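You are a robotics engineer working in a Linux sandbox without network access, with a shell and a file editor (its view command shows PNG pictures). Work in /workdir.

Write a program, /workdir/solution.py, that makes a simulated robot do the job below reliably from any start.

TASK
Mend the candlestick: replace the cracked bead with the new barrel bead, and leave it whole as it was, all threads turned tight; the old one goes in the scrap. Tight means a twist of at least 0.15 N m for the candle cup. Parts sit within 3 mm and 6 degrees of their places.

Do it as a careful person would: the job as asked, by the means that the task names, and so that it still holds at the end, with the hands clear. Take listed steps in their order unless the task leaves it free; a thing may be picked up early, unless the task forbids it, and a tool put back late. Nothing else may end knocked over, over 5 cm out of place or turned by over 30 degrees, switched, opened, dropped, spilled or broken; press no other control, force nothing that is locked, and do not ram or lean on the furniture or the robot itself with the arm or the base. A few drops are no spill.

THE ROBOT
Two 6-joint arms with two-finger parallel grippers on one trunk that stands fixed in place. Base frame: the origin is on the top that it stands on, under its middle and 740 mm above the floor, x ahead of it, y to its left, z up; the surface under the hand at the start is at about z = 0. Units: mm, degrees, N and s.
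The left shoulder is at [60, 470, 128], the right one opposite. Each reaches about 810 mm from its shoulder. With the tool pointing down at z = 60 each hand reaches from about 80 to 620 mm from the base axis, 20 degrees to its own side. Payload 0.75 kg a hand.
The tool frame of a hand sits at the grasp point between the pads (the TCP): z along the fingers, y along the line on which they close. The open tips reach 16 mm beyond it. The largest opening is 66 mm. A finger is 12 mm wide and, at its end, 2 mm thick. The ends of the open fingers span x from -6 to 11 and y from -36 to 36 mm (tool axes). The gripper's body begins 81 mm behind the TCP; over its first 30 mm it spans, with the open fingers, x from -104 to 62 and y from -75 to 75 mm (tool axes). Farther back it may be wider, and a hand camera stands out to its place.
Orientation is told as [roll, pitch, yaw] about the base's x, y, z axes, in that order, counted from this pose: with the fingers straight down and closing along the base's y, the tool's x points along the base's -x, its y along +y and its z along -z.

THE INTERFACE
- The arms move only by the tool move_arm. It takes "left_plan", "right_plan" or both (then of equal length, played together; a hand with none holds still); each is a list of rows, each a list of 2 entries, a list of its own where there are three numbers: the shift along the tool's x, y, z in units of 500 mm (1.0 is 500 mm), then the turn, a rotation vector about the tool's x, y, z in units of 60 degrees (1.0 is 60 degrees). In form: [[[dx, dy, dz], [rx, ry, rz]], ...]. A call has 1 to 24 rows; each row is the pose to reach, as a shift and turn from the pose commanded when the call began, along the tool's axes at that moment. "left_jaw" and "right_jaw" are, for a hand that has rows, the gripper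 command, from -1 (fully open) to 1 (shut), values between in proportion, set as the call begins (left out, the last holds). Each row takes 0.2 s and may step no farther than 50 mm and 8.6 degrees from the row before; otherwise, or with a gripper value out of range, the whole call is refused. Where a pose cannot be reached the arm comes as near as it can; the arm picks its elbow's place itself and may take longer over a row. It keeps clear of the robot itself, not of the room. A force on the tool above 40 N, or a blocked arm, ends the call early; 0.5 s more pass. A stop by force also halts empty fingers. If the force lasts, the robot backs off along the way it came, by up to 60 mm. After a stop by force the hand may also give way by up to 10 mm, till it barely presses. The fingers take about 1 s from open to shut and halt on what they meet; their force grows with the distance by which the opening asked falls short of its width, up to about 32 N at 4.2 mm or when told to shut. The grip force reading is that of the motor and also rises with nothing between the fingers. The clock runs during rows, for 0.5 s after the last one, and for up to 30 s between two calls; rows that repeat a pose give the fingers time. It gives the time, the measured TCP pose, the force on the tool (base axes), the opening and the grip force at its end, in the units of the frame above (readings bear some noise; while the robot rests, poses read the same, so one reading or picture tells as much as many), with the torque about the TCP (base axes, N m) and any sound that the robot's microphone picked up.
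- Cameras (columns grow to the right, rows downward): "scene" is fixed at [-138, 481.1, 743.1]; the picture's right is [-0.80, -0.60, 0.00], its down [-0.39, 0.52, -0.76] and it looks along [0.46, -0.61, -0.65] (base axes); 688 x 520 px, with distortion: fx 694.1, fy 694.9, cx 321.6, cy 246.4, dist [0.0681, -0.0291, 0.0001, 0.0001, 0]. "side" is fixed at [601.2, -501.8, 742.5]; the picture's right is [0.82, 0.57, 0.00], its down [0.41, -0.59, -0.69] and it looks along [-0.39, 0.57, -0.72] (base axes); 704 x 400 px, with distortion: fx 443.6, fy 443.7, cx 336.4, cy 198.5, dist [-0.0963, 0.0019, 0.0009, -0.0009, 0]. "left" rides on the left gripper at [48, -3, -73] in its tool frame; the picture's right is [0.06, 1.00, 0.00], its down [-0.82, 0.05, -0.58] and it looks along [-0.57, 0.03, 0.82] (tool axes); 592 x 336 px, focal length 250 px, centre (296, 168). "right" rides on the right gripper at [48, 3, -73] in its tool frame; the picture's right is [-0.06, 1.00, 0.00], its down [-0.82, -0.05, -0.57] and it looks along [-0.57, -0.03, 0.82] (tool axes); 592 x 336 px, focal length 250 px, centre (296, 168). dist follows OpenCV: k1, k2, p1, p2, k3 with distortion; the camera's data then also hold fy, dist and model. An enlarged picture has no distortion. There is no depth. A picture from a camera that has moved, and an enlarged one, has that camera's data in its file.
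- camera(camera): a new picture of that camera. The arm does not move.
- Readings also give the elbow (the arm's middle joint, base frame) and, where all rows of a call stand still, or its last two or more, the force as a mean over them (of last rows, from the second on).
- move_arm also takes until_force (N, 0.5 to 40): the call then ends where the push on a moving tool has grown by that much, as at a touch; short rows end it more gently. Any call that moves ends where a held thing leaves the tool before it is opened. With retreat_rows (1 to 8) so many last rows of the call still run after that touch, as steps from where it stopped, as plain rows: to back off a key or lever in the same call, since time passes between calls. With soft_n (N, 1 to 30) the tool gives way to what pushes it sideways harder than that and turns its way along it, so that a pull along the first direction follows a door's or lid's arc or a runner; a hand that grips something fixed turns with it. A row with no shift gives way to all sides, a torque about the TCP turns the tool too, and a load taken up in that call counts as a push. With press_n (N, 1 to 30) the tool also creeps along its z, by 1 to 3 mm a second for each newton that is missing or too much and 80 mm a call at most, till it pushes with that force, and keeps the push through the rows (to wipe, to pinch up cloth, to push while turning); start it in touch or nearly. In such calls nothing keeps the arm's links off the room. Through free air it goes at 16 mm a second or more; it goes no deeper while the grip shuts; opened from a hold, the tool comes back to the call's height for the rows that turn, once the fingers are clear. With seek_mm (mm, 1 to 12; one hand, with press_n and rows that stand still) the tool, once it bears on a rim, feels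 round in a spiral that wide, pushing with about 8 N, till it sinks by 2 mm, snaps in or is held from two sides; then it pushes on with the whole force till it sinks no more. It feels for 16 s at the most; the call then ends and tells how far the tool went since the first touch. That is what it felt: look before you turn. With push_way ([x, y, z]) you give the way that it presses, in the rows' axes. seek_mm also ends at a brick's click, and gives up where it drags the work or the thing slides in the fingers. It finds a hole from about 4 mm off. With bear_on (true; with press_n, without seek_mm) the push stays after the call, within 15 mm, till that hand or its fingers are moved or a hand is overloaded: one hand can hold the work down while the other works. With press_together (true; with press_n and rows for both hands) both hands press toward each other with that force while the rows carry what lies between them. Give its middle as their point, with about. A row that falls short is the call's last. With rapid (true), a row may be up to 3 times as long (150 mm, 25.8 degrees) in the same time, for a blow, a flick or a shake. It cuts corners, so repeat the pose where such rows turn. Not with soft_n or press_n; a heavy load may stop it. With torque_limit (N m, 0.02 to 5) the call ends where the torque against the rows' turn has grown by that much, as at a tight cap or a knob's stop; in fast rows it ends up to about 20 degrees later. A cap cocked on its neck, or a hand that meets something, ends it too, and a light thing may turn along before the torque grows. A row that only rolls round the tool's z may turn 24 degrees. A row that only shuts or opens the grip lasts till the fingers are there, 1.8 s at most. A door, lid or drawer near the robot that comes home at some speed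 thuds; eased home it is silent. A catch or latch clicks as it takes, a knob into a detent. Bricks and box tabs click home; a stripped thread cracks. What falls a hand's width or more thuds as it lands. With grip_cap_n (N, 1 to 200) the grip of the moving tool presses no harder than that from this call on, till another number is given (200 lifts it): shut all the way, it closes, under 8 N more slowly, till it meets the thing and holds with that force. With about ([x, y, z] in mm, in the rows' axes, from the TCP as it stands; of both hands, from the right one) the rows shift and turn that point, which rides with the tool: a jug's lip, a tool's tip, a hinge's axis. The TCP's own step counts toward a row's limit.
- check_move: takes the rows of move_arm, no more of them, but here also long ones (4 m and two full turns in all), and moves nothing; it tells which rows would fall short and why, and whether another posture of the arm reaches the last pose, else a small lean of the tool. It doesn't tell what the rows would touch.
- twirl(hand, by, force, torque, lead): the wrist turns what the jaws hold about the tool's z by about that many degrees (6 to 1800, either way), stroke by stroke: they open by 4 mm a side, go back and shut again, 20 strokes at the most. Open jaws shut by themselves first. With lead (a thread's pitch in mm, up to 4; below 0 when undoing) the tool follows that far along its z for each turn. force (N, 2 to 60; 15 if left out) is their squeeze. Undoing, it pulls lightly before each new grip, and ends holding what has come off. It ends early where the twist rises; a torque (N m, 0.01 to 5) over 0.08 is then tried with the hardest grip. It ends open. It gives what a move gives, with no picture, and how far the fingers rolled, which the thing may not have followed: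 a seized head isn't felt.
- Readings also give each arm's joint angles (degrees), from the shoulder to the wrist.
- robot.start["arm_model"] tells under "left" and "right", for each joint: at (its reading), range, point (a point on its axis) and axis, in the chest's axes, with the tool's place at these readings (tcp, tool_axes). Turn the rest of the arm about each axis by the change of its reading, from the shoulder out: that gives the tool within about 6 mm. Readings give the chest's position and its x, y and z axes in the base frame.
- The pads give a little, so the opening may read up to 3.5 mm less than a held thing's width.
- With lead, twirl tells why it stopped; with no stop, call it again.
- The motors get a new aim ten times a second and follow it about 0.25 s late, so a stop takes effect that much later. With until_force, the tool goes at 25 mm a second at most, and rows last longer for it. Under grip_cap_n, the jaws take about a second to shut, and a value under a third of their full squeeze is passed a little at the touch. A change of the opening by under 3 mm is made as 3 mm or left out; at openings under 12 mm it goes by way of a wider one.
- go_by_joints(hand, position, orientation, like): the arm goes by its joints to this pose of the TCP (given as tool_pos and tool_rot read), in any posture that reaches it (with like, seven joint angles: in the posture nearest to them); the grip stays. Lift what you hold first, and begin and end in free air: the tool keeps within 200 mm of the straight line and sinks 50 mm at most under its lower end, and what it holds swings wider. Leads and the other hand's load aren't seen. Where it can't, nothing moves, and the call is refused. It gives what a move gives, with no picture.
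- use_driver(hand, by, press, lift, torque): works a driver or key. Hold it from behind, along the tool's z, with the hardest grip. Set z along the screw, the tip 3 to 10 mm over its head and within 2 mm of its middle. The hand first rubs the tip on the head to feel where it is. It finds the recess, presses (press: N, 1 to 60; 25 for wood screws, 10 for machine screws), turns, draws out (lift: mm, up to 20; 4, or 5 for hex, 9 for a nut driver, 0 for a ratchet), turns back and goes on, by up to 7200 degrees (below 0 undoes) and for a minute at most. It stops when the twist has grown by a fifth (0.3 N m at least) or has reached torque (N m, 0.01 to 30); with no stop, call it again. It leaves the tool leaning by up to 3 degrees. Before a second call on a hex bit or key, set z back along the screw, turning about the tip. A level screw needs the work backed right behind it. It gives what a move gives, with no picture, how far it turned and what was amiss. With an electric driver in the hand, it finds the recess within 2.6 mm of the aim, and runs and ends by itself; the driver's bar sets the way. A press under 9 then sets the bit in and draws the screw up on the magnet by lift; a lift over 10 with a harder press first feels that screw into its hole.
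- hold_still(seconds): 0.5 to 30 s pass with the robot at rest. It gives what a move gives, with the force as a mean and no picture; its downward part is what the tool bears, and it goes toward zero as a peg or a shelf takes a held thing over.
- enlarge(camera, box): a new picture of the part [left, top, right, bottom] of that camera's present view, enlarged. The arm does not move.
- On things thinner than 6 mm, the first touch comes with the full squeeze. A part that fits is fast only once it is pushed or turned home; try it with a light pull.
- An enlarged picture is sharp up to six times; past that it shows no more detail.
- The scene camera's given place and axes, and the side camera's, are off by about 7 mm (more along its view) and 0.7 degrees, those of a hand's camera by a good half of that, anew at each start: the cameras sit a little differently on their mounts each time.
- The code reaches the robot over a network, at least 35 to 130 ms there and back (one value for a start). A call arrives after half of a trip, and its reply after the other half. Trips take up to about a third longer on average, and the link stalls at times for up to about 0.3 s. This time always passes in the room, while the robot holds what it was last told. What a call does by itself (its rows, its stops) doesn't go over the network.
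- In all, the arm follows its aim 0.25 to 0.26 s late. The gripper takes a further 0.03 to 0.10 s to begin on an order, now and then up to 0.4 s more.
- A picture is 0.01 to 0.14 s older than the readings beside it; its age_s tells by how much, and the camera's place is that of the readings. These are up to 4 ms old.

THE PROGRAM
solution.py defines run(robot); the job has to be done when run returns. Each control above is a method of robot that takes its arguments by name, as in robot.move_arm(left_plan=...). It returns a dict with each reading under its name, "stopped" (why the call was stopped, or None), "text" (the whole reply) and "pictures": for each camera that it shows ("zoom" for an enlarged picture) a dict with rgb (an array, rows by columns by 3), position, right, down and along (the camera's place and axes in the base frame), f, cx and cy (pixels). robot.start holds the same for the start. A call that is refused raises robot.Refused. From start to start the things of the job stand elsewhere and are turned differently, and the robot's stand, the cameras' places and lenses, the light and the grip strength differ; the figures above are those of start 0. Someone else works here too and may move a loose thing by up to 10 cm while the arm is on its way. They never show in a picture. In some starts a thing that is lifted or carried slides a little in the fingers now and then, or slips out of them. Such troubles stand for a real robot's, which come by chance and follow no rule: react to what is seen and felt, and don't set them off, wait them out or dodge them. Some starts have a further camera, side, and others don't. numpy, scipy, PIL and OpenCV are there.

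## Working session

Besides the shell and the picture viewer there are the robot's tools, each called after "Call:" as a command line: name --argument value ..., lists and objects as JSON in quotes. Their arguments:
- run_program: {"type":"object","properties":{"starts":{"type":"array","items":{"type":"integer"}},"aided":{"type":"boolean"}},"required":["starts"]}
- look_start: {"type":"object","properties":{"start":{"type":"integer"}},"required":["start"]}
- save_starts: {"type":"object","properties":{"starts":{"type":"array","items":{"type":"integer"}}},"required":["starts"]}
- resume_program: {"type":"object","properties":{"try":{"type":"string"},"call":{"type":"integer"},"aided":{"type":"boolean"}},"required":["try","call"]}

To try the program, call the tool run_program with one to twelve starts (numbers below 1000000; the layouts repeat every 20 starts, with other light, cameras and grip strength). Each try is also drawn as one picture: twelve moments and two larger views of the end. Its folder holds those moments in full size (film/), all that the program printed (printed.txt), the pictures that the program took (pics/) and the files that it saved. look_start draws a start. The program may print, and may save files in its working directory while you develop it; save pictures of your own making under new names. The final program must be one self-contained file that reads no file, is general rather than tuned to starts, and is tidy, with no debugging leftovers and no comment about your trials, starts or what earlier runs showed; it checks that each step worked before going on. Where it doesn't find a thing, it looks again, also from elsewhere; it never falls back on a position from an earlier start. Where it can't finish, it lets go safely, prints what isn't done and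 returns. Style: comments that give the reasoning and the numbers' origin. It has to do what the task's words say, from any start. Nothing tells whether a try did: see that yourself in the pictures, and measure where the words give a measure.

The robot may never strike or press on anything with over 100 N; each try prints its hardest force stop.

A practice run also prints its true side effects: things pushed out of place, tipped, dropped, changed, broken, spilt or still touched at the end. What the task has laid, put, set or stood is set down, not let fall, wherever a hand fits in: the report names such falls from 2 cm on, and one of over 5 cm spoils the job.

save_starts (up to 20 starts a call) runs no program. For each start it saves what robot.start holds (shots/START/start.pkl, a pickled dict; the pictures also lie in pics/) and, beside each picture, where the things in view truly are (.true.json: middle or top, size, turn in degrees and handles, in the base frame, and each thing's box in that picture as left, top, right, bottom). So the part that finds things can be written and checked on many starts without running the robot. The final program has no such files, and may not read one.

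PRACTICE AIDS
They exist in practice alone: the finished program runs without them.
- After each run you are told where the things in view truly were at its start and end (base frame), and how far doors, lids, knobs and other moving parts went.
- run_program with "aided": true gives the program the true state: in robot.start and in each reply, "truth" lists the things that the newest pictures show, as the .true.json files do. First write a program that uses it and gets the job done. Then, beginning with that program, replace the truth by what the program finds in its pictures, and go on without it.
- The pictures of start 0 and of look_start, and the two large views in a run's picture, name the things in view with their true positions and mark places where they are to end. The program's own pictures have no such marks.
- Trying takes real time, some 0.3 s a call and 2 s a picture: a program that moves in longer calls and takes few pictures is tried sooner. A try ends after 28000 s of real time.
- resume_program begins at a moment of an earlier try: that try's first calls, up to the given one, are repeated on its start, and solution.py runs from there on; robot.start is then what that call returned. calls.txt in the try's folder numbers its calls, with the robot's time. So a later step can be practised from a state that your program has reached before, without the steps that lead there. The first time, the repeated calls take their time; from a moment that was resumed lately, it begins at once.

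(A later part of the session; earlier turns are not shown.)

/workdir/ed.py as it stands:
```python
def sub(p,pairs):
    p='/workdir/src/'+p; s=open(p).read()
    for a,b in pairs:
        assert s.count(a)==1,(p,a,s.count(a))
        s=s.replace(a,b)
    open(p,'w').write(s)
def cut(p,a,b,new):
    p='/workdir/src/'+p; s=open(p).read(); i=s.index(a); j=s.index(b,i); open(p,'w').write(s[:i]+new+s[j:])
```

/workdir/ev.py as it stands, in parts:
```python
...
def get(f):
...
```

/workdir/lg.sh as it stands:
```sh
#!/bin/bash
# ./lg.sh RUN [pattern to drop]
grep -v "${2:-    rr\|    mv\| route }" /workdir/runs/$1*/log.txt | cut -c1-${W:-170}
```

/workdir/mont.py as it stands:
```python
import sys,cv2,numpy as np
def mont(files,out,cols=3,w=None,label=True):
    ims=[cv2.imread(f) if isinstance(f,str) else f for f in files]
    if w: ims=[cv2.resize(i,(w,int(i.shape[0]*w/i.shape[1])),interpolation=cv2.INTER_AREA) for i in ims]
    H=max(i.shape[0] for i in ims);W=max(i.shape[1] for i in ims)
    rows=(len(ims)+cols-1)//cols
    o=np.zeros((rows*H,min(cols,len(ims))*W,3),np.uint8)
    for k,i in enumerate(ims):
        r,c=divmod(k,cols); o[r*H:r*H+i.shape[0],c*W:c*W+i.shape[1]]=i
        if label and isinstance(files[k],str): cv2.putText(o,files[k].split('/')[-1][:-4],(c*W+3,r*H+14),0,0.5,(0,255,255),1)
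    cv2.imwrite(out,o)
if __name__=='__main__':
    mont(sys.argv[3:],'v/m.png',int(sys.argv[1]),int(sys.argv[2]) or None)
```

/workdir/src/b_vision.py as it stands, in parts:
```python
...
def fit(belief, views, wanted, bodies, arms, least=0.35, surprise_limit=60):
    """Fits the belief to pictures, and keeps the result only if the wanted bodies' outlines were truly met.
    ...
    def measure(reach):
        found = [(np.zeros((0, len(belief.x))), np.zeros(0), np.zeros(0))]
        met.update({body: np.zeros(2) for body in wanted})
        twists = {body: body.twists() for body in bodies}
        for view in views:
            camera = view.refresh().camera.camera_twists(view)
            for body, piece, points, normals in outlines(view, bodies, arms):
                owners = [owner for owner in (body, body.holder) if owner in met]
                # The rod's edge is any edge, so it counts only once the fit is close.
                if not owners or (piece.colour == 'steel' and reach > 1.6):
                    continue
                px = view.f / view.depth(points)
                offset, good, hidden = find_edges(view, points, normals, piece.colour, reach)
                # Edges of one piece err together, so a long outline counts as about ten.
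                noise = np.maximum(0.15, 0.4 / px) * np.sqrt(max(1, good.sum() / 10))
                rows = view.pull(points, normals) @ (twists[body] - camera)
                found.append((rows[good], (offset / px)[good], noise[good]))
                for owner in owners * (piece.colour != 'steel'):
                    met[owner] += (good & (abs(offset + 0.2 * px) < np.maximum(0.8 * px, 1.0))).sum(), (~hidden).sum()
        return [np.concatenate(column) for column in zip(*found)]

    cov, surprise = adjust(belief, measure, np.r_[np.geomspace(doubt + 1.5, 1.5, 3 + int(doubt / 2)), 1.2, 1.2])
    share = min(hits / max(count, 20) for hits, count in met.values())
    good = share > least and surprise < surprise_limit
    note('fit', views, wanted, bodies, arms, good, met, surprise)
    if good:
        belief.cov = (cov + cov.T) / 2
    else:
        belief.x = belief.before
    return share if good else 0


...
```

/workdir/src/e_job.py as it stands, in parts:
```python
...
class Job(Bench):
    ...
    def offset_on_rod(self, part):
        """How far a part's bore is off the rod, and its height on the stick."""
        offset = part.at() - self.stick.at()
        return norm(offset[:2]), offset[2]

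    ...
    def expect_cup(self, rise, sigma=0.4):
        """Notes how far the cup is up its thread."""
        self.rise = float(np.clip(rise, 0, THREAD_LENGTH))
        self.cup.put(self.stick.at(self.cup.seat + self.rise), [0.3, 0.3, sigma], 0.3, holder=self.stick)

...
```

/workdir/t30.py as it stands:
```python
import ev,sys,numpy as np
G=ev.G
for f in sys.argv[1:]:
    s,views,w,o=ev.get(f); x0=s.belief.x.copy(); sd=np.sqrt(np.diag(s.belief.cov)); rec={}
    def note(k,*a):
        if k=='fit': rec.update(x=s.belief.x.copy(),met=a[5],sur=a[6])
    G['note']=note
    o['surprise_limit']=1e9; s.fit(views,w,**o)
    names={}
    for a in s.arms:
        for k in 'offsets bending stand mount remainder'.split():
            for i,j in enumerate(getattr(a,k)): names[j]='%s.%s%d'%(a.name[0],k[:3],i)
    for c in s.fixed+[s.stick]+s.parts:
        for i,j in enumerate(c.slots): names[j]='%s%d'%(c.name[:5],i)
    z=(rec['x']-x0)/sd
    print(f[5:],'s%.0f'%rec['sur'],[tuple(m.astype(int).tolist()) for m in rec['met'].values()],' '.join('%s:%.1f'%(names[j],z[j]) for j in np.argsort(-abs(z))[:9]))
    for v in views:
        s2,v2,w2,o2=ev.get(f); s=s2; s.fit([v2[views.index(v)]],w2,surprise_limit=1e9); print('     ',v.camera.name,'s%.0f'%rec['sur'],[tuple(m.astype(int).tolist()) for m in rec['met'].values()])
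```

```bash
cd /workdir && sed -n 330,650p src/e_job.py
```

```text
    def pick_up(self, arm, part, lean):
        self.reach_for(arm, part, lean)
        self.take_hold(arm, part)
        self.lift(arm, part)

    def stand_up(self, part):
        """Takes a tumbled part with the hand leaning far one way, and sets it down leaning the other way."""
        half_way = angle(part.axis(), UP) / 2
        for lean in sorted(TUMBLED_LEANS, key=lambda lean: abs(abs(lean - 5) - half_way)):
            for arm in (self.right, self.left):
                if self.approach(arm, part, part.at(), lean) is not None:
                    note('stand', part.name, arm.name, lean)
                    self.make_room(arm, part.at())
                    self.pick_up(arm, part, lean)
                    return self.carry(part, self.board)
        raise Trouble('the %s lies where no hand can take it' % part.name)

    def carry(self, part, goal):
        """One trip of a part: to its goal, or to where it can be taken better."""
        if part.tumbled():
            return self.stand_up(part)
        arm, lean, place = self.plan(part, goal)
        note('plan', part.name, arm.name, lean, place)
        for point in [part.at()] * (part.holder is None) + [place] * (place is not None):
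            self.make_room(arm, point)
        if part.holder is not arm:
            self.pick_up(arm, part, lean)
        if place is None:
            self.put_on_rod(arm, part)
        else:
            self.set_down(arm, part, place)

    # -- the thread

    def on_cup(self, turn, depth=0.0):
        """The hand's pose round the cup, turned clockwise by some degrees from the arm's own bearing."""
        tcp = self.stick.at(self.cup.seat + THREAD_LENGTH / 2 + self.cup.grip_height - depth)
        return tcp, hand_axes(heading(tcp - self.right.shoulder) - turn, self.lean)

    def reach_for_cup(self, swing, elbow):
        """Brings the open jaws round the cup: straight down if the arm reaches, so that the wrist alone turns.

        Else the hand leans, as little as keeps the elbow bent while it swings so far to either side.
        """
        arm, cup = self.right, self.cup
        obstacles = self.obstacles(arm, [self.stick, self.left])
        for self.lean in (0, 15, 20, 25, 30, 35, 40):
            self.stroke, bend = (swing, elbow) if self.lean else (WRIST_STROKE, 40)
            postures = [arm.posture(*self.on_cup(turn), bend) for turn in (-self.stroke, 0, self.stroke)]
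            clear = all(q is not None and self.clearance(arm, q, obstacles, FULL_OPENING, at_work=True) > 10
                        for q in postures)
            if clear and self.approach(arm, cup, cup.at(), self.lean, on_rod=True) is not None:
                note('lean', self.lean, self.stroke)
                self.watch_rod()
                return self.reach_for(arm, cup, self.lean)
        raise Trouble('the candle cup is out of reach')

    def wind_to(self, turn, depth=0.0):
        """Turns the hand about the cup's axis, aiming some mm too deep if it is to press."""
        arm = self.right
        if self.lean == 0:
            now = arm.command[5] / DEG
            arm.roll_to(turn)
        else:
            now = heading(self.stick.at() - arm.shoulder) - heading(np.cross(arm.pose()[1][:, 1], UP))
            path = [arm.q]
            for step in np.linspace(now, turn, int(abs(turn - now) / 6.5) + 2)[1:]:
                path.append(arm.readings_for(*self.on_cup(step, depth), path[-1])[0])
            arm.follow(path[1:], free=depth == 0)
        if depth:
            self.expect_cup(self.rise - (turn - now) / 360)

    def expect_cup(self, rise, sigma=0.4):
        """Notes how far the cup is up its thread."""
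        self.rise = float(np.clip(rise, 0, THREAD_LENGTH))
        self.cup.put(self.stick.at(self.cup.seat + self.rise), [0.3, 0.3, sigma], 0.3, holder=self.stick)

    def grip_cup(self, turn, squeeze, depth):
        """Turns the open hand to the start of a stroke, centres it over the stick, and grips the cup."""
        arm = self.right
        self.release_cup()
        self.wind_to(turn)
        self.stick.unsettle([1, 1, 0])
        if not (self.look([self.stick], [self.left] + [arm] * (self.lean > 0)) or self.look([self.stick], self.fixed)):
            raise Setback('the candlestick is not where it was')
        (tcp, tool), (at, axes) = self.on_cup(turn), arm.pose()
        note('stroke', self.stick.at(), at - tcp, angle(tool[:, 2], axes[:, 2]), self.rise)
        if norm((at - tcp) * [1, 1, 0.35]) > 1.6 or angle(tool[:, 2], axes[:, 2]) > 1:
            arm.settle(tcp, turn_between(axes[:, 2], tool[:, 2]) @ axes, 1.2)
        if self.lean == 0:
            arm.relax()
        self.shut_on(arm, self.cup, squeeze)
        if self.lean == 0:
            arm.press_down(depth)

    def release_cup(self):
        if self.right.jaw == 1:
            self.right.relax()
            self.right.set_jaws(self.cup.width + 16)

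    def run_cup(self, way, grip):
        """One whole stroke, clockwise (1) or back (-1)."""
        self.grip_cup(-way * self.stroke, *grip)
        self.wind_to(way * self.stroke, grip[1])

    def measure_rise(self):
        """Lets go of the cup, and measures how far it is up its thread from just above it."""
        self.release_cup()
        self.wind_to(0)
        self.stick.unsettle([1.5, 1.5, 0])
        self.expect_cup(self.rise, 1.8)
        self.hover_over(self.right, self.cup, self.lean)
        rise = self.offset_on_rod(self.cup)[1] - self.cup.seat
        note('rise', rise, self.rise)
        # Counted turns are finer than the camera, unless they are plainly wrong.
        if abs(rise - self.rise) > 1:
            self.expect_cup(rise)
        return rise

    def unscrew(self):
        """Turns the cup until 1.5 more turns raise it no further; on its thread they raise it by 1.5 mm."""
        before = self.rise
        for _ in range(5):
            self.reach_for_cup(60, 52)
            turns = max(THREAD_LENGTH + 0.3 - self.rise, 1.5)
            for _ in range(int(np.ceil(turns * 180 / self.stroke))):
                self.run_cup(-1, SEATED if self.rise < 0.3 else RUNNING)
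            rise = self.measure_rise()
            if rise > THREAD_LENGTH / 2 and rise - before < 0.75:
                self.screwed_on = False
                return
            before = rise
        raise Setback('the cup does not come loose')

    def screw_tight(self):
        """Runs the cup down in whole strokes to near its seat, then in small steps until the twist is there."""
        self.reach_for_cup(60, 52)
        while self.rise - self.stroke / 180 > 0.25:
            self.run_cup(1, RUNNING)
        if self.lean:
            # The less the hand leans, the better its wrist feels the twist.
            self.measure_rise()
            self.reach_for_cup(30, 44)
        turns, twists = np.arange(-self.stroke, self.stroke + 1, TWIST_STEP), []
        for step in range(int((self.rise + 1.5) * 360 / TWIST_STEP)):
            k = step % (len(turns) - 1)
            if k == 0:
                self.grip_cup(turns[0], *SEATED)
            self.wind_to(turns[k + 1], SEATED[1])
            twists.append(self.right.twist())
            # What the wrist reads while the cup still runs freely is its own friction, 0.05 to 0.14 N m.
            friction = np.clip(np.median(twists[:max(8, step - 8)]), 0.05, 0.14)
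            note('twist', turns[k + 1], twists[-1], np.mean(twists[-5:]) - friction, self.rise, self.right.pose()[0] - self.on_cup(0)[0])
            if step > 1 and np.mean(twists[-5:]) - friction > TIGHT:
                break
        else:
            self.measure_rise()
            raise Setback('the cup does not get tight')
        self.expect_cup(0)
        if self.measure_rise() > 1.6:
            raise Setback('the cup is tight but not down on the pan')
        self.screwed_on = True

    # -- setbacks

    def back_off(self, arm):
        """Gets a hand out from among things: straight up if it has a part, else open and back along its fingers."""
        for part in self.riders(arm):
            if self.holds(arm, part):
                return self.lift(arm, part)
            part.hand_over(None)
            part.known = False
        arm.set_jaws(min(FULL_OPENING, max(arm.opening, 52)) if arm.jaw == 1 else (1 - arm.jaw) * FULL_OPENING / 2)
        if self.clearance(arm, arm.q, self.obstacles(arm), arm.opening) < 15:
            arm.shift(-25 * arm.pose()[1][:, 2])

    def take_stock(self):
        """Gets the hands clear and finds out afresh where everything is."""
        for arm in self.arms:
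            self.back_off(arm)
        if not self.look([self.stick], self.fixed + self.stand_back()):
            self.find(self.stick)
        if not self.tray.known:
            self.find(self.tray)
        # What fell may have knocked its neighbours away, and may lie just where one of them stood.
        lost = [part.at() for part in self.parts if not part.known]
        for part in self.parts:
            if part.holder is None and self.tray.beyond(part.at()) > 0:
                part.known &= all(norm((part.at() - place)[:2]) > 100 for place in lost)
        # The largest come first, since a small part's outline may match a piece of a large one.
        for part in sorted(self.parts, key=lambda part: -part.radius):
            if not part.known:
                self.find_lost(part)
        self.free_to = max(self.free_to, self.front())

    def find_lost(self, part):
        """A part that was last seen over the rod has mostly slid to its seat; else it is sought on the table."""
        last = part.at()
        if self.offset_on_rod(part)[0] < 30 and all(other.seat < part.seat for other in self.riders(self.stick)):
            self.watch_rod()
            seat = part.seat + THREAD_LENGTH * (part is self.cup)
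            for cameras in (self.fixed + [self.left], [self.left], self.fixed):
                part.put(self.stick.at(seat), [1, 1, 1.2], 1, holder=self.stick)
                seen = self.fit(self.close_ups([self.stick], cameras), [self.stick, part], least=0.45)
                if seen and norm(part.at() - self.stick.at(seat)) < 3:
                    return
            part.put(last, 1, 1)
            part.known = False
        self.find(part)

    # -- the order of work

    def scrapped(self):
        return self.old_bead.holder is None and self.tray.beyond(self.old_bead.at(15)) < -10

    def check_work(self):
        """Looks at the mended stick part by part, and at the bead in the tray."""
        self.rest(self.right)
        self.watch_rod()
        for part in self.riders(self.stick):
            part.unsettle(0.3, 0.3)
        self.stick.unsettle([0.4, 0.4, 0])
        whole = [self.stick] + self.riders(self.stick)
        if not any(self.look(whole, cameras) for cameras in ([self.left], self.arms + self.fixed)):
            raise Setback('the mended candlestick is not seen whole')
        for part in self.riders(self.stick):
            off, height = self.offset_on_rod(part)
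            note('final', part.name, off, height - part.seat)
            if off > 3 or abs(height - part.seat) > 3:
                raise Trouble('the %s is off its place' % part.name)
        bead, cameras = self.old_bead, self.fixed + [self.left]
        self.look_down_on(self.left, bead.at())
        bead.known = self.look([bead], cameras)
        if not (bead.known and self.tray.lies_round(bead.at(), self.close_ups([bead], cameras, 25))):
            raise Setback('the cracked bead is not seen in the scrap')
        self.checked = self.scrapped()

    def next_step(self):
        """What is to be done next follows from how things stand, so the job can go on after any setback."""
        if not self.surveyed:
            return 'look over the table', self.survey
        if self.shaken or not all(part.known for part in self.parts):
            return 'take stock', self.take_stock
        if self.old_bead.holder is self.stick:
            if self.screwed_on:
                return 'unscrew the candle cup', self.unscrew
            for part in [self.cup] + self.upper_parts:
                if part.holder is not None:
                    return 'take off the ' + part.name, lambda: self.carry(part, self.board)
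        if not self.scrapped():
            return 'put the cracked bead in the scrap', lambda: self.carry(self.old_bead, self.tray)
        for part in [self.new_bead] + self.upper_parts[::-1] + [self.cup]:
            if part.holder is not self.stick:
                return 'put on the ' + part.name, lambda: self.carry(part, self.stick)
        if not self.screwed_on:
            return 'screw the candle cup tight', self.screw_tight
        if not self.checked:
            return 'check the work', self.check_work
        return None, None

    def work(self):
        """Takes step after step; after a setback it takes stock and tries again, a few times for each step."""
        tries = []
        while True:
            name, step = self.next_step()
            if step is None:
                return
            tries.append(name)
            if tries.count(name) > (24 if step == self.take_stock else 8):
                raise Trouble('could not ' + name)
            note('step', self, name)
            try:
                step()
                self.shaken = False
            except (Setback, self.robot.Refused) as setback:
                print('Setback in "%s": %s' % (name, setback))
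                note('SETBACK', setback)
                self.shaken = True

    def put_away(self, arm):
        """Sets down what a hand holds: on a free place, or failing that on what lies under it."""
        for part in self.riders(arm):
            try:
                self.carry(part, self.board)
            except (Setback, Trouble):
                if part.holder is arm:
                    below = [body.at(body.height)[2] for body in self.bodies()
                             if body is not part and norm((body.at() - part.at())[:2]) < body.radius + part.radius]
                    arm.shift((max(below + [self.ground(part.at())]) - part.at()[2]) * UP, step=5, free=False)
                    self.let_go(arm, part, None)

    def leave(self):
        """Empties the hands and takes them clear, as far as each of these moves can be made."""
        for arm in self.arms:
            for move in (self.back_off, self.put_away, self.rest):
                try:
                    move(arm)
                except (Setback, self.robot.Refused) as setback:
                    print('The %s hand could not be cleared: %s' % (arm.name, setback))

    def undone(self):
        whole = all(part.holder is self.stick for part in [self.cup] + self.upper_parts)
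        return [text for done, text in ((self.surveyed and self.scrapped(), 'the cracked bead is not in the scrap'),
                                        (self.new_bead.holder is self.stick, 'the new bead is not on the stick'),
                                        (whole, 'the stick is not whole'),
                                        (self.screwed_on and self.rise < 1, 'the candle cup is not tight'),
                                        (self.checked, 'the work is not checked')) if not done]


def run(robot):
    job = Job(robot)
    try:
        job.work()
    except Exception as trouble:      # whatever ends the work, the hands must not be left holding a part
        note('GIVING UP', trouble)
        print('Giving up: %s.' % trouble)
    job.leave()
    print('Not done: %s.' % '; '.join(job.undone()) if job.undone() else 'The candlestick is mended.')
```

```bash
cd /workdir && cp -r src src_bak_048 && python3 - <<'E'
from ed import *
sub('src/b_vision.py',[
("""        met.update({body: np.zeros(2) for body in wanted})
""","""        met.update({key: np.zeros(2) for key in wanted + views})
"""),
("""                for owner in owners * (piece.colour != 'steel'):
                    met[owner] += (good""","""                for key in (owners + [view]) * (piece.colour != 'steel'):
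                    met[key] += (good"""),
("""    share = min(hits / max(count, 20) for hits, count in met.values())
    good = share > least and surprise < surprise_limit
""","""    shares = {key: hits / max(count, 20) for key, (hits, count) in met.items()}
    share, clear = min(shares[body] for body in wanted), [view for view in views if shares[view] > 0.25]
    # A camera whose sight is blocked gets drawn onto stray edges, so the fit is made again without it.
    if share > least and 0 < len(clear) < len(views):
        note('blocked', [(view.camera.name, met[view]) for view in views])
        belief.x = belief.before
        return min(share, fit(belief, clear, wanted, bodies, arms, least, surprise_limit))
    good = share > least and surprise < surprise_limit
"""),
("note('fit', views, wanted, bodies, arms, good, met, surprise)","note('fit', views, wanted, bodies, arms, good, {body: met[body] for body in wanted}, surprise)"),
])
E
ls runs | tail -40; ls runs/*/fits -d | wc -l; ls runs/048*/fits | wc -l; du -sh runs; df -h . | tail -1; nproc
```

```text
039_start80
039_start81
039_start83
039_start84
040_start68
040_start72
040_start74
040_start80
040_start84
041_start85
041_start86
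041_start87
041_start88
041_start89
041_start90
041_start91
041_start92
041_start93
041_start94
041_start95
041_start96
042_start100
042_start101
042_start102
042_start103
042_start104
042_start123
042_start144
042_start172
042_start214
042_start97
042_start98
042_start99
043_start100
045_start100
046_start100
047_start100
048_start214
048_start92
048_start94
47
419
20G	runs
/dev/vda        252G   21G   61G  26% /
2Traceback (most recent call last):
  File "<stdin>", line 2, in <module>
  File "/workdir/ed.py", line 2, in sub
    p='/workdir/src/'+p; s=open(p).read()
                           ~~~~^^^
FileNotFoundError: [Errno 2] No such file or directory: '/workdir/src/src/b_vision.py'
```

```bash
cd /workdir && python3 - <<'E'
from ed import *
sub('b_vision.py',[
("""        met.update({body: np.zeros(2) for body in wanted})
""","""        met.update({key: np.zeros(2) for key in wanted + views})
"""),
("""                for owner in owners * (piece.colour != 'steel'):
                    met[owner] += (good""","""                for key in (owners + [view]) * (piece.colour != 'steel'):
                    met[key] += (good"""),
("""    share = min(hits / max(count, 20) for hits, count in met.values())
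    good = share > least and surprise < surprise_limit
""","""    shares = {key: hits / max(count, 20) for key, (hits, count) in met.items()}
    share, clear = min(shares[body] for body in wanted), [view for view in views if shares[view] > 0.25]
    # A camera whose sight is blocked gets drawn onto stray edges, so the fit is made again without it.
    if share > least and 0 < len(clear) < len(views):
        note('blocked', [(view.camera.name, met[view]) for view in views])
        belief.x = belief.before
        return min(share, fit(belief, clear, wanted, bodies, arms, least, surprise_limit))
    good = share > least and surprise < surprise_limit
"""),
("note('fit', views, wanted, bodies, arms, good, met, surprise)","note('fit', views, wanted, bodies, arms, good, {body: met[body] for body in wanted}, surprise)"),
])
E
cat > t31.py <<'E'
# per-view shares of all multi-view fits
import ev,sys,glob,numpy as np
from multiprocessing import Pool
G=ev.G
def one(f):
    try: s,views,w,o=ev.get(f)
    except Exception as e: return None
    if len(views)<2: return None
    rec=[]
    def note(k,*a):
        if k=='blocked': rec.append(('blocked',[(n,m.astype(int).tolist()) for n,m in a[0]]))
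        if k=='fit': rec.append(('fit',a[4],[m.astype(int).tolist() for m in a[5].values()],round(a[6]),[G['terr'](b) for b in w]))
    G['note']=note
    try: s.fit(views,w,**o)
    except Exception as e: return f,repr(e)
    return f,''.join(v.camera.name[0] for v in views),[b.name for b in w],rec
fs=[f for g in sys.argv[1:] for f in sorted(glob.glob(g))]
n=0
for r in Pool(2).imap(one,fs):
    if r is None: continue
    n+=1
    if len(r)==2 or r[3][0][0]=='blocked' or not r[3][-1][1]: print(r,flush=True)
print(n)
E
time python3 t31.py 'runs/048*/fits/*.pkl'
```

```text
('runs/048_start92/fits/012.pkl', 'ss', ['candlestick'], [('blocked', [('scene', [92, 126]), ('side', [5, 90])]), ('fit', np.True_, [[91, 126]], 0, [''])])
('runs/048_start92/fits/053.pkl', 'ssrl', ['candlestick'], [('blocked', [('scene', [221, 251]), ('side', [0, 143]), ('right', [92, 108]), ('left', [16, 17])]), ('fit', np.True_, [[329, 376]], 18, [''])])
('runs/048_start92/fits/057.pkl', 'ssrl', ['new bead'], [('blocked', [('scene', [98, 118]), ('side', [18, 88]), ('right', [68, 79]), ('left', [72, 81])]), ('fit', np.True_, [[238, 278]], 9, [' e[-2 -2  0] t0'])])
('runs/048_start92/fits/061.pkl', 'ssrl', ['new bead'], [('blocked', [('scene', [103, 118]), ('side', [19, 88]), ('right', [69, 80]), ('left', [72, 79])]), ('fit', np.True_, [[243, 277]], 9, [' e[-2 -2  0] t0'])])
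('runs/048_start92/fits/086.pkl', 'ssrl', ['candlestick'], [('blocked', [('scene', [246, 291]), ('side', [1, 181]), ('right', [87, 119]), ('left', [17, 17])]), ('fit', np.True_, [[350, 426]], 8, [''])])
('runs/048_start92/fits/232.pkl', 'ssl', ['cracked bead'], [('blocked', [('scene', [77, 168]), ('side', [1, 107]), ('left', [86, 114])]), ('fit', np.False_, [[167, 282]], 76, [' e[-2 -3  0] t0'])])
('runs/048_start92/fits/235.pkl', 'ssrl', ['candlestick'], [('blocked', [('scene', [340, 406]), ('side', [13, 272]), ('right', [167, 207]), ('left', [13, 14])]), ('fit', np.True_, [[520, 628]], 21, [''])])
('runs/048_start92/fits/239.pkl', 'ssrl', ['cracked bead'], [('fit', np.False_, [[142, 362]], 10, [' e[-2 -4 -1] t0'])])
('runs/048_start92/fits/243.pkl', 'sr', ['cracked bead'], [('fit', np.False_, [[49, 163]], 3, [' e[-25 -40  -3] t0'])])
('runs/048_start92/fits/245.pkl', 'srl', ['cracked bead'], [('fit', np.False_, [[147, 278]], 9, [' e[-2 -4  0] t0'])])
('runs/048_start92/fits/248.pkl', 'srl', ['cracked bead'], [('fit', np.False_, [[148, 278]], 7, [' e[-2 -4 -1] t0'])])
('runs/048_start92/fits/254.pkl', 'sr', ['cracked bead'], [('fit', np.False_, [[49, 171]], 28, [' e[-33 -49   8] t0'])])
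('runs/048_start92/fits/256.pkl', 'ssrl', ['cracked bead'], [('fit', np.False_, [[144, 365]], 7, [' e[-2 -4 -1] t0'])])
('runs/048_start92/fits/260.pkl', 'sr', ['cracked bead'], [('fit', np.False_, [[52, 170]], 25, [' e[-31 -48   7] t0'])])
('runs/048_start94/fits/115.pkl', 'ssrl', ['candlestick'], [('fit', np.False_, [[787, 949]], 63, [''])])
('runs/048_start94/fits/234.pkl', 'ssl', ['orange bead'], [('fit', np.False_, [[118, 250]], 65, [' e[-59 119  16] t0'])])
212
real	2m2.276s
user	4m0.541s
sys	0m0.497s
```

```bash
cd /workdir && python3 t30.py runs/048_start92/fits/232.pkl runs/048_start94/fits/115.pkl runs/048_start94/fits/234.pkl; ./lg.sh 048_start94 | sed -n 1,175p | cut -c1-150
```

```text
048_start92/fits/232.pkl s76 [(167, 282)] scene0:2.9 r.off2:-1.8 r.ben1:-1.5 crack4:-1.5 r.ben4:1.4 candl0:1.3 r.off4:1.3 r.sta0:-1.2 r.mou1:-1.2
      scene s74 [(82, 168)]
      side s0 [(0, 107)]
      left s11 [(84, 114)]
048_start94/fits/115.pkl s63 [(787, 949)] candl5:6.4 candl4:-2.0 candl3:-1.2 r.off2:-1.0 side4:-1.0 r.ben2:0.9 r.rem1:0.9 l.rem0:0.8 l.ben1:-0.8
      scene s41 [(334, 405)]
      side s5 [(199, 229)]
      right s4 [(84, 109)]
      left s29 [(158, 208)]
048_start94/fits/234.pkl s65 [(118, 250)] orang5:5.7 orang4:3.9 orang0:1.5 orang2:-1.5 orang3:-1.4 side4:-1.3 l.rem3:-1.3 drip 4:-1.1 candl4:-1.1
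      scene s17 [(52, 92)]
      side s2 [(29, 83)]
      left s13 [(31, 66)]
[0 0] ===== look over the table
[3 2]   fit [1] s ok 271/329 s8 stick [356.6  22.6   0.0] 0.0 e[ 2 13  0] t0
[6 8]   fingers 2 right True 0.71 0 [ 0.0  0.0 -0.0] [-2.8 -0.9  1.4]
[7 8]   fit [3] r ok 155/203 s3 stick [357.3   9.9  -0.0] 0.0 e[2 0 0] t0
[9 12]   fit [4] r ok 184/220 s2 stick [357.5   8.9   0.0] 0.0 e[ 3 -1  0] t0
[11 16]   fit [5] r ok 168/214 s4 stick [357.9   9.6   0.0] 0.0 e[3 0 0] t0
[14 23]   fit [6] r ok 171/211 s6 stick [358.8  10.8   0.0] 0.0 e[4 1 0] t0
[16 27]   fit [7] r ok 187/247 s2 stick [359.6  10.7   0.0] 0.0 e[5 1 0] t0
[19 34]   fingers 8 left True 0.72 0 [-0.1 -0.0  0.1] [-1.0 -0.4 -4.6]
[20 34]   fit [9] l ok 161/195 s2 stick [356.5  12.6   0.0] 0.0 e[2 3 0] t0
[22 38]   fit [10] l ok 188/234 s6 stick [354.5  13.0   0.0] 0.0 e[-1  3  0] t0
[25 45]   fit [11] l ok 175/208 s2 stick [354.1  13.3   0.0] 0.0 e[-1  3  0] t0
[30 50]   fit [12, 13] ss ok 123/160 s1 stick [354.7  12.6   0.0] 0.0
[30 50] rectangle [240.0 200.0] [ 348.0 -204.0    0.0] 0.9274109
[30 50] rectangle [110.0  90.0] [384.0 180.0   0.0] 0.94844645
[31 50]   fit [14] l ok 66/81 s1  bead [216.4 191.7   0.0] 0.0 e[-5  2  0] t0
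[31 50] ===== unscrew the candle cup
[31 50] lean 40 60
[35 61]   fit [15] r ok 161/217 50/69 s10 stick [354.3  13.4  -0.0] 0.0 e[-1  3  0] t0; e cup [354.1  13.6 168.0] 0.1 e[-1  4  0] t0
[40 68] reached candle cup [ 2.2 -3.3  0.1]
[43 71]   fit [16, 17] lr ok 324/400 s14 stick [354.5  12.8  -0.0] 0.0 e[-1  3  0] t0
[43 71] stroke [354.5  12.8  -0.0] [ 0.9 -0.4 -1.7] 0.52 0.00
[50 84]   fit [18, 19] lr ok 328/401 s5 stick [355.2  12.8  -0.0] 0.0 e[-1  3  0] t0
[50 84] stroke [355.2  12.8  -0.0] [-0.6 -0.6  0.1] 0.23 0.33
[57 97]   fit [20, 21] lr ok 325/397 s5 stick [355.6  12.9  -0.0] 0.0 e[0 3 0] t0
[57 97] stroke [355.6  12.9  -0.0] [-0.6  1.3  0.7] 0.22 0.67
[64 111]   fit [22, 23] lr ok 322/388 s8 stick [355.7  12.9  -0.0] 0.0 e[0 3 0] t0
[64 111] stroke [355.7  12.9  -0.0] [ 0.5 -0.1 -0.2] 0.07 1.00
[71 124]   fit [24, 25] lr ok 334/392 s6 stick [355.8  12.8  -0.0] 0.0 e[0 3 0] t0
[71 124] stroke [355.8  12.8  -0.0] [0.0 0.6 0.1] 0.16 1.34
[78 138]   fit [26, 27] lr ok 340/401 s5 stick [355.8  12.9  -0.0] 0.0 e[0 3 0] t0
[78 138] stroke [355.8  12.9  -0.0] [-0.3  0.1 -0.1] 0.11 1.67
[85 151]   fit [28, 29] lr ok 322/386 s6 stick [355.8  13.0  -0.0] 0.0 e[-1  3  0] t0
[85 151] stroke [355.8  13.0  -0.0] [ 0.5 -0.5  0.0] 0.24 2.01
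[92 165]   fit [30, 31] lr ok 334/398 s5 stick [356.0  13.0  -0.0] 0.0 e[-1  3  0] t0
[92 165] stroke [356.0  13.0  -0.0] [-0.2  0.4 -0.5] 0.12 2.34
[99 178]   fit [32, 33] lr ok 343/401 s4 stick [356.2  13.0  -0.0] 0.0 e[-1  3  0] t0
[99 178] stroke [356.2  13.0  -0.0] [ 0.0 -0.4 -0.9] 0.11 2.68
[106 191]   fit [34, 35] lr ok 340/399 s4 stick [356.5  13.0  -0.0] 0.0 e[-1  3  0] t0
[106 191] stroke [356.5  13.0  -0.0] [-0.1 -0.3 -0.2] 0.05 3.01
[113 205]   fit [36, 37] lr ok 318/382 s6 stick [356.6  13.1  -0.0] 0.0 e[0 3 0] t0
[113 205] stroke [356.6  13.1  -0.0] [ 0.5 -0.3 -0.1] 0.16 3.35
[120 219]   fit [38, 39] lr ok 326/387 s4 stick [356.8  13.1  -0.0] 0.0 e[0 3 0] t0
[120 219] stroke [356.8  13.1  -0.0] [0.1 0.2 0.2] 0.30 3.68
[127 232]   fit [40, 41] lr ok 332/396 s5 stick [357.2  13.2  -0.0] 0.0 e[0 3 0] t0
[127 232] stroke [357.2  13.2  -0.0] [ 0.1  0.2 -0.1] 0.06 4.00
[134 245]   fit [42] r ok 146/179 51/71 s14 stick [357.9  12.1  -0.0] 0.0 e[1 2 0] t0; e cup [358.5  13.8 169.9] 0.2 e[ 2  4 -2] t0
[134 245] rise 1.90 4.00
[134 245] lean 40 60
[135 245]   fit [43] r ok 150/184 53/73 s10 stick [357.9  12.0  -0.0] 0.0 e[1 2 0] t0; e cup [358.6  13.6 169.9] 0.2 e[ 2  4 -2] t0
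[141 254] reached candle cup [-0.4 -0.3  2.9]
[144 257]   fit [44, 45] lr ok 341/401 s26 stick [357.4  13.2  -0.0] 0.0 e[0 3 0] t0
[144 257] stroke [357.4  13.2  -0.0] [ 1.2 -1.2 -1.5] 0.20 1.90
[152 272]   fit [46, 47] lr ok 341/403 s5 stick [357.5  13.2  -0.0] 0.0 e[1 3 0] t0
[152 272] stroke [357.5  13.2  -0.0] [-0.1 -0.0 -1.0] 0.04 2.24
[159 285]   fit [48, 49] lr ok 339/403 s2 stick [357.6  13.3  -0.0] 0.0 e[1 3 0] t0
[159 285] stroke [357.6  13.3  -0.0] [-0.4  0.7 -0.4] 0.22 2.57
[166 299]   fit [50, 51] lr ok 334/399 s2 stick [357.7  13.4  -0.0] 0.0 e[1 3 0] t0
[166 299] stroke [357.7  13.4  -0.0] [-0.2  0.5  0.1] 0.06 2.91
[173 313]   fit [52, 53] lr ok 336/403 s2 stick [357.8  13.4  -0.0] 0.0 e[1 3 0] t0
[173 313] stroke [357.8  13.4  -0.0] [-0.5 -0.6 -0.8] 0.11 3.24
[180 326]   fit [54, 55] lr ok 337/405 s2 stick [358.0  13.4  -0.0] 0.0 e[1 3 0] t0
[180 326] stroke [358.0  13.4  -0.0] [-0.7  0.0  0.2] 0.18 3.58
[187 340]   fit [56, 57] lr ok 326/392 s4 stick [358.2  13.5  -0.0] 0.0 e[1 4 0] t0
[187 340] stroke [358.2  13.5  -0.0] [ 0.4 -0.5 -0.5] 0.11 3.91
[194 354]   fit [58, 59] lr ok 336/402 s4 stick [358.3  13.5  -0.0] 0.0 e[1 3 0] t0
[194 354] stroke [358.3  13.5  -0.0] [-0.6  0.0 -0.8] 0.39 4.00
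[201 366]   fit [60] r ok 135/162 53/74 s13 stick [359.1  12.5  -0.0] 0.0 e[2 3 0] t0; e cup [359.9  14.1 169.8] 0.2 e[ 2  3 -2] t0
[201 366] rise 1.82 4.00
[201 366] lean 40 60
[202 366]   fit [61] r ok 139/168 53/77 s11 stick [359.2  12.5  -0.0] 0.0 e[2 3 0] t0; e cup [360.0  14.2 169.8] 0.2 e[ 2  3 -2] t0
[204 370] reached candle cup [-0.0 -0.2  1.2]
[207 373]   fit [62, 63] lr ok 340/408 s34 stick [358.6  13.5  -0.0] 0.0 e[2 3 0] t0
[207 373] stroke [358.6  13.5  -0.0] [ 0.4 -1.4 -0.8] 0.31 1.82
[214 387]   fit [64, 65] lr ok 342/407 s6 stick [358.6  13.5  -0.0] 0.0 e[2 4 0] t0
[214 387] stroke [358.6  13.5  -0.0] [-0.0 -0.3 -0.1] 0.09 2.16
[221 401]   fit [66, 67] lr ok 320/385 s2 stick [358.7  13.6  -0.0] 0.0 e[2 4 0] t0
[221 401] stroke [358.7  13.6  -0.0] [ 0.5 -0.1  0.5] 0.32 2.49
[228 414]   fit [68, 69] lr ok 338/403 s2 stick [358.9  13.6  -0.0] 0.0 e[2 4 0] t0
[228 414] stroke [358.9  13.6  -0.0] [-0.5 -1.0 -1.1] 0.15 2.83
[235 428]   fit [70, 71] lr ok 320/387 s1 stick [358.9  13.7  -0.0] 0.0 e[1 4 0] t0
[235 428] stroke [358.9  13.7  -0.0] [-0.0 -0.2  0.6] 0.28 3.16
[242 442]   fit [72, 73] lr ok 333/401 s2 stick [359.0  13.7  -0.0] 0.0 e[1 4 0] t0
[242 442] stroke [359.0  13.7  -0.0] [-0.2 -0.1 -0.3] 0.15 3.50
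[249 456]   fit [74, 75] lr ok 328/394 s4 stick [359.2  13.8  -0.0] 0.0 e[1 3 0] t0
[249 456] stroke [359.2  13.8  -0.0] [ 0.5 -1.0 -0.8] 0.24 3.83
[256 470]   fit [76, 77] lr ok 316/382 s7 stick [359.3  13.8  -0.0] 0.0 e[1 3 0] t0
[256 470] stroke [359.3  13.8  -0.0] [ 0.7  1.2 -0.1] 0.08 4.00
[263 482]   fit [78] r ok 146/176 54/70 s8 stick [359.9  13.0  -0.0] 0.0 e[2 2 0] t0; e cup [360.3  14.4 169.7] 0.1 e[ 3  4 -2] t0
[263 482] rise 1.70 4.00
[263 482] lean 40 60
[264 482]   fit [79] r ok 146/182 51/72 s6 stick [360.0  13.1  -0.0] 0.0 e[2 2 0] t0; e cup [360.4  14.3 169.7] 0.2 e[ 3  4 -2] t0
[269 490] reached candle cup [-0.4 -0.2 -0.4]
[272 492]   fit [80, 81] lr ok 320/379 s27 stick [359.5  13.8  -0.0] 0.0 e[2 3 0] t0
[272 492] stroke [359.5  13.8  -0.0] [ 1.3 -0.8  0.3] 0.25 1.70
[279 506]   fit [82, 83] lr ok 342/406 s6 stick [359.6  13.9  -0.0] 0.0 e[2 3 0] t0
[279 506] stroke [359.6  13.9  -0.0] [-0.1  0.5 -0.5] 0.31 2.03
[286 520]   fit [84, 85] lr ok 340/404 s3 stick [359.7  13.9  -0.0] 0.0 e[2 3 0] t0
[286 520] stroke [359.7  13.9  -0.0] [-0.1  0.8  0.1] 0.07 2.37
[293 534]   fit [86, 87] lr ok 319/387 s1 stick [359.7  13.9  -0.0] 0.0 e[2 3 0] t0
[293 534] stroke [359.7  13.9  -0.0] [ 0.1 -0.6  0.7] 0.19 2.70
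[300 547]   fit [88, 89] lr ok 336/403 s1 stick [359.7  14.0  -0.0] 0.0 e[2 3 0] t0
[300 547] stroke [359.7  14.0  -0.0] [-0.9 -0.5  0.5] 0.24 3.04
[307 560]   fit [90, 91] lr ok 321/390 s2 stick [359.9  13.9  -0.0] 0.0 e[2 3 0] t0
[307 560] stroke [359.9  13.9  -0.0] [-0.1  1.1  0.5] 0.10 3.37
[314 574]   fit [92, 93] lr ok 335/402 s3 stick [359.9  14.0  -0.0] 0.0 e[2 3 0] t0
[314 574] stroke [359.9  14.0  -0.0] [-0.0 -0.4 -0.3] 0.08 3.70
[321 588]   fit [94, 95] lr ok 336/401 s5 stick [360.1  14.0  -0.0] 0.0 e[2 3 0] t0
[321 588] stroke [360.1  14.0  -0.0] [-0.6  0.1  0.4] 0.18 4.00
[328 601]   fit [96] r ok 143/179 51/71 s11 stick [360.6  13.3  -0.0] 0.0 e[3 2 0] t0; e cup [361.2  14.9 169.9] 0.2 e[ 3  4 -2] t0
[328 601] rise 1.87 4.00
[328 601] lean 40 60
[329 601]   fit [97] r ok 149/184 52/73 s10 stick [360.6  13.3  -0.0] 0.0 e[3 2 0] t0; e cup [361.2  14.9 169.9] 0.2 e[ 3  4 -2] t0
[333 607] reached candle cup [0.5 0.2 0.2]
[336 610]   fit [98, 99] lr ok 328/385 s25 stick [360.4  14.0  -0.0] 0.0 e[2 3 0] t0
[336 610] stroke [360.4  14.0  -0.0] [ 0.9 -1.6 -0.4] 0.20 1.87
[344 625]   fit [100, 101] lr ok 349/409 s4 stick [360.4  14.1  -0.0] 0.0 e[2 3 0] t0
[344 625] stroke [360.4  14.1  -0.0] [-0.8 -0.4 -0.5] 0.24 2.21
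[351 639]   fit [102, 103] lr ok 345/409 s2 stick [360.5  14.1  -0.0] 0.0 e[3 3 0] t0
[351 639] stroke [360.5  14.1  -0.0] [-0.2 -0.1 -0.7] 0.04 2.54
[358 653]   fit [104, 105] lr ok 343/408 s1 stick [360.6  14.0  -0.0] 0.0 e[3 3 0] t0
[358 653] stroke [360.6  14.0  -0.0] [-0.3 -0.0 -0.5] 0.10 2.88
[365 666]   fit [106, 107] lr ok 329/395 s2 stick [360.7  14.1  -0.0] 0.0 e[3 3 0] t0
[365 666] stroke [360.7  14.1  -0.0] [-0.3  0.1  0.7] 0.04 3.21
[372 680]   fit [108, 109] lr ok 329/396 s3 stick [360.7  14.1  -0.0] 0.0 e[3 3 0] t0
[372 680] stroke [360.7  14.1  -0.0] [ 0.0 -0.5  0.1] 0.18 3.54
[379 694]   fit [110, 111] lr ok 341/405 s4 stick [360.9  14.2  -0.0] 0.0 e[3 3 0] t0
[379 694] stroke [360.9  14.2  -0.0] [-0.3 -0.1 -0.2] 0.29 3.88
[386 707]   fit [112, 113] lr ok 341/404 s4 stick [361.0  14.2  -0.0] 0.0 e[3 3 0] t0
[386 707] stroke [361.0  14.2  -0.0] [ 0.7  0.4 -1.3] 0.06 4.00
[393 721]   fit [114] r ok 137/163 50/71 s9 stick [361.6  13.4  -0.0] 0.0 e[4 2 0] t0; e cup [362.2  14.8 169.7] 0.2 e[ 4  4 -2] t0
[393 721] rise 1.68 4.00
[393 721] SETBACK the cup does not come loose
[393 721] ===== take stock
[402 731]   fit [115, 116, 117, 118] ssrl ok 788/949 s60 stick [361.2  14.2  -0.0] 0.0
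[402 731] ===== unscrew the candle cup
[402 731] lean 40 60
[406 742]   fit [119] r ok 145/169 60/78 s1 stick [361.2  13.9  -0.0] 0.0 e[3 3 0] t0; e cup [361.1  13.6 172.0] 0.2 e[3 3 0] t0
[408 745] reached candle cup [-0.2  0.2 -0.0]
[411 748]   fit [120, 121] lr ok 321/382 s7 stick [361.5  14.7  -0.0] 0.0 e[3 4 0] t0
[411 748] stroke [361.5  14.7  -0.0] [-0.4 -0.6  1.0] 0.17 1.68
[418 763]   fit [122, 123] lr ok 349/409 s10 stick [361.2  14.6  -0.0] 0.0 e[3 4 0] t0
[418 763] stroke [361.2  14.6  -0.0] [ 0.0 -0.4 -1.2] 0.27 2.02
[425 777]   fit [124, 125] lr ok 344/406 s3 stick [361.2  14.7  -0.0] 0.0 e[3 4 0] t0
[425 777] stroke [361.2  14.7  -0.0] [-0.3  0.8 -0.3] 0.17 2.35
[432 790]   fit [126, 127] lr ok 343/409 s2 stick [361.3  14.6  -0.0] 0.0 e[3 4 0] t0
[432 790] stroke [361.3  14.6  -0.0] [-1.6 -0.5 -0.1] 0.16 2.69
[441 806]   fit [128, 129] lr ok 327/380 s1 stick [361.3  14.7  -0.0] 0.0 e[3 4 0] t0
[441 806] stroke [361.3  14.7  -0.0] [ 0.2 -0.5  0.8] 0.16 3.02
[448 820]   fit [130, 131] lr ok 324/387 s1 stick [361.4  14.7  -0.0] 0.0 e[3 4 0] t0
[448 820] stroke [361.4  14.7  -0.0] [ 0.6  0.1 -0.2] 0.06 3.36
[455 835]   fit [132, 133] lr ok 331/396 s5 stick [361.5  14.8  -0.0] 0.0 e[3 4 0] t0
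[455 835] stroke [361.5  14.8  -0.0] [-0.1 -0.1 -0.1] 0.06 3.69
[462 849]   fit [134, 135] lr ok 318/374 s8 stick [361.6  14.8  -0.0] 0.0 e[4 4 0] t0
[462 849] stroke [361.6  14.8  -0.0] [0.4 0.2 0.9] 0.10 4.00
[469 862]   fit [136] r ok 148/165 63/74 s2 stick [361.9  13.9  -0.0] 0.0 e[4 3 0] t0; e cup [362.2  14.7 171.5] 0.1 e[4 4 0] t0
[469 862] rise 3.51 4.00
[469 862] lean 40 60
[470 862]   fit [137] r ok 145/168 57/74 s0 stick [361.9  13.9  -0.0] 0.0 e[4 3 0] t0; e cup [362.4  14.9 171.5] 0.1 e[ 4  4 -1] t0
[472 866] reached candle cup [-0.0  0.5 -0.0]
[475 869]   fit [138, 139] lr ok 320/378 s22 stick [361.8  14.7  -0.0] 0.0 e[4 4 0] t0
[475 869] stroke [361.8  14.7  -0.0] [ 0.5 -0.7  0.9] 0.10 4.00
[482 883]   fit [140, 141] lr ok 342/401 s6 stick [361.8  14.8  -0.0] 0.0 e[4 4 0] t0
[482 883] stroke [361.8  14.8  -0.0] [-0.3 -1.1 -0.7] 0.20 4.00
[489 896]   fit [142, 143] lr ok 345/402 s3 stick [361.9  14.8  -0.0] 0.0 e[4 4 0] t0
[489 896] stroke [361.9  14.8  -0.0] [-0.1 -0.0 -1.2] 0.07 4.00
[496 910]   fit [144, 145] lr ok 325/389 s6 stick [361.9  14.9  -0.0] 0.0 e[4 4 0] t0
[496 910] stroke [361.9  14.9  -0.0] [ 0.4 -1.0  0.0] 0.03 4.00
[503 924]   fit [146, 147] lr ok 318/381 s6 stick [362.0  14.9  -0.0] 0.0 e[4 4 0] t0
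[503 924] stroke [362.0  14.9  -0.0] [0.4 1.1 0.4] 0.12 4.00
[510 936]   fit [148] r ok 141/163 60/78 s0 stick [361.9  14.2  -0.0] 0.0 e[4 3 0] t0; e cup [361.9  14.3 171.8] 0.1 e[4 3 0] t0
[510 936] rise 3.82 4.00
[510 936] ===== take off the candle cup
[510 936] plan candle cup right 25 [ 300.0 -144.0    6.0]
[512 939]   fit [149] r ok 149/197 60/68 s7 stick [361.5  14.0  -0.0] 0.0 e[3 3 0] t0; e cup [362.0  14.5 171.5] 0.1 e[ 4  3 -1] t0
```

```bash
cd /workdir && python3 ev.py -o runs/048_start94/fits/042.pkl runs/048_start94/fits/136.pkl runs/048_start94/fits/015.pkl; ls v/e_048*; python3 mont.py 3 600 v/e_048*94*_042_0.png v/e_048*94*_136_0.png v/e_048*94*_015_0.png
```

```text
runs/048_start94/fits/042.pkl True {'candlestick': (145, 179), 'candle cup': (51, 71)} s13 [' e[1 2 0] t0', ' e[ 1  4 -2] t0']
runs/048_start94/fits/136.pkl True {'candlestick': (149, 165), 'candle cup': (63, 74)} s2 [' e[4 3 0] t0', ' e[4 4 0] t0']
runs/048_start94/fits/015.pkl True {'candlestick': (161, 218), 'candle cup': (50, 70)} s10 [' e[-1  3  0] t0', ' e[-1  4  0] t0']
v/e_04894_015_0.png
v/e_04894_042_0.png
v/e_04894_136_0.png
```

View /workdir/v/m.png

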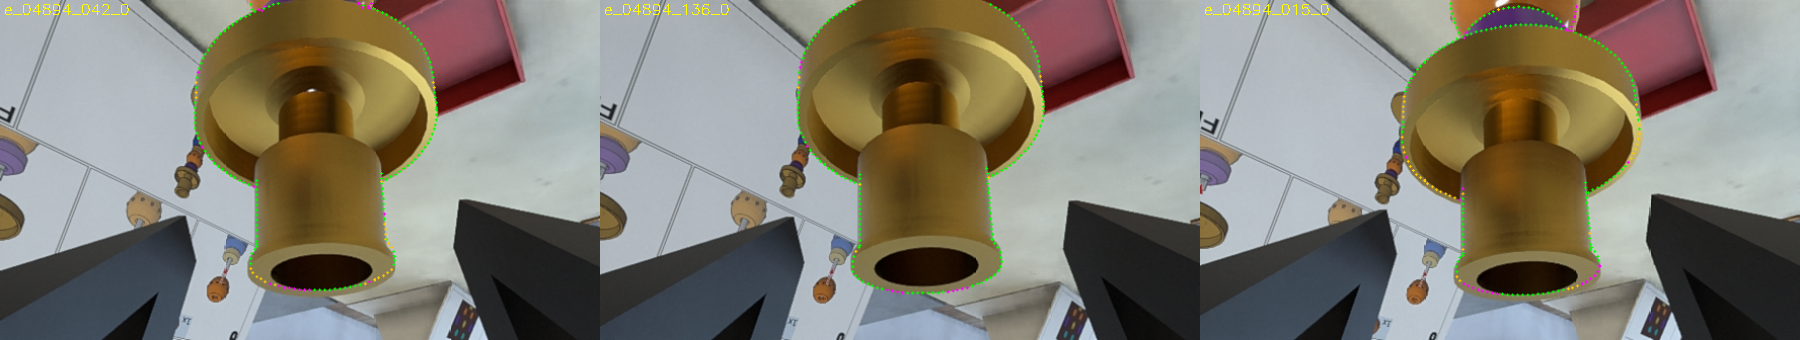

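```bash
cd /workdir && cat > t32.py <<'E'
# rise from left alone / both, in stroke fits
import ev,sys,glob,numpy as np
from multiprocessing import Pool
G=ev.G; G['note']=lambda *a:None
def one(f):
    s,views,w,o=ev.get(f)
    if [b.name for b in w]!=['candlestick'] or s.cup.holder is not s.stick or not s.surveyed: return
    cams=''.join(v.camera.name[0] for v in views)
    if cams not in('lr','l'): return
    out=[]
    for sel in ([0],[0,1])[:len(views)]:
        s,views,w,o=ev.get(f); r0=s.rise
        s.expect_cup(s.rise,1.8); sh=s.fit([views[k] for k in sel],[s.stick,s.cup])
        out.append('%.2f(%.2f)'%(s.offset_on_rod(s.cup)[1]-168,sh))
    return f[5:],cams,'count %.2f'%r0,*out
fs=[f for g in sys.argv[1:] for f in sorted(glob.glob(g))]
for r in Pool(2).imap(one,fs):
    if r: print(*r,flush=True)
E
python3 t32.py 'runs/048_start94/fits/*.pkl' 'runs/048_start214/fits/*.pkl' 'runs/048_start92/fits/*.pkl' | awk '{print}' | column -c 200
```

```text
bash: column: command not found
Traceback (most recent call last):
  File "/workdir/t32.py", line 18, in <module>
    if r: print(*r,flush=True)
          ~~~~~^^^^^^^^^^^^^^^
BrokenPipeError: [Errno 32] Broken pipe
Exception ignored on flushing sys.stdout:
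BrokenPipeError: [Errno 32] Broken pipe
Exception ignored in: <function Pool.__del__ at 0x7fa0a731d940>
Traceback (most recent call last):
OSError: [Errno 9] Bad file descriptor
```

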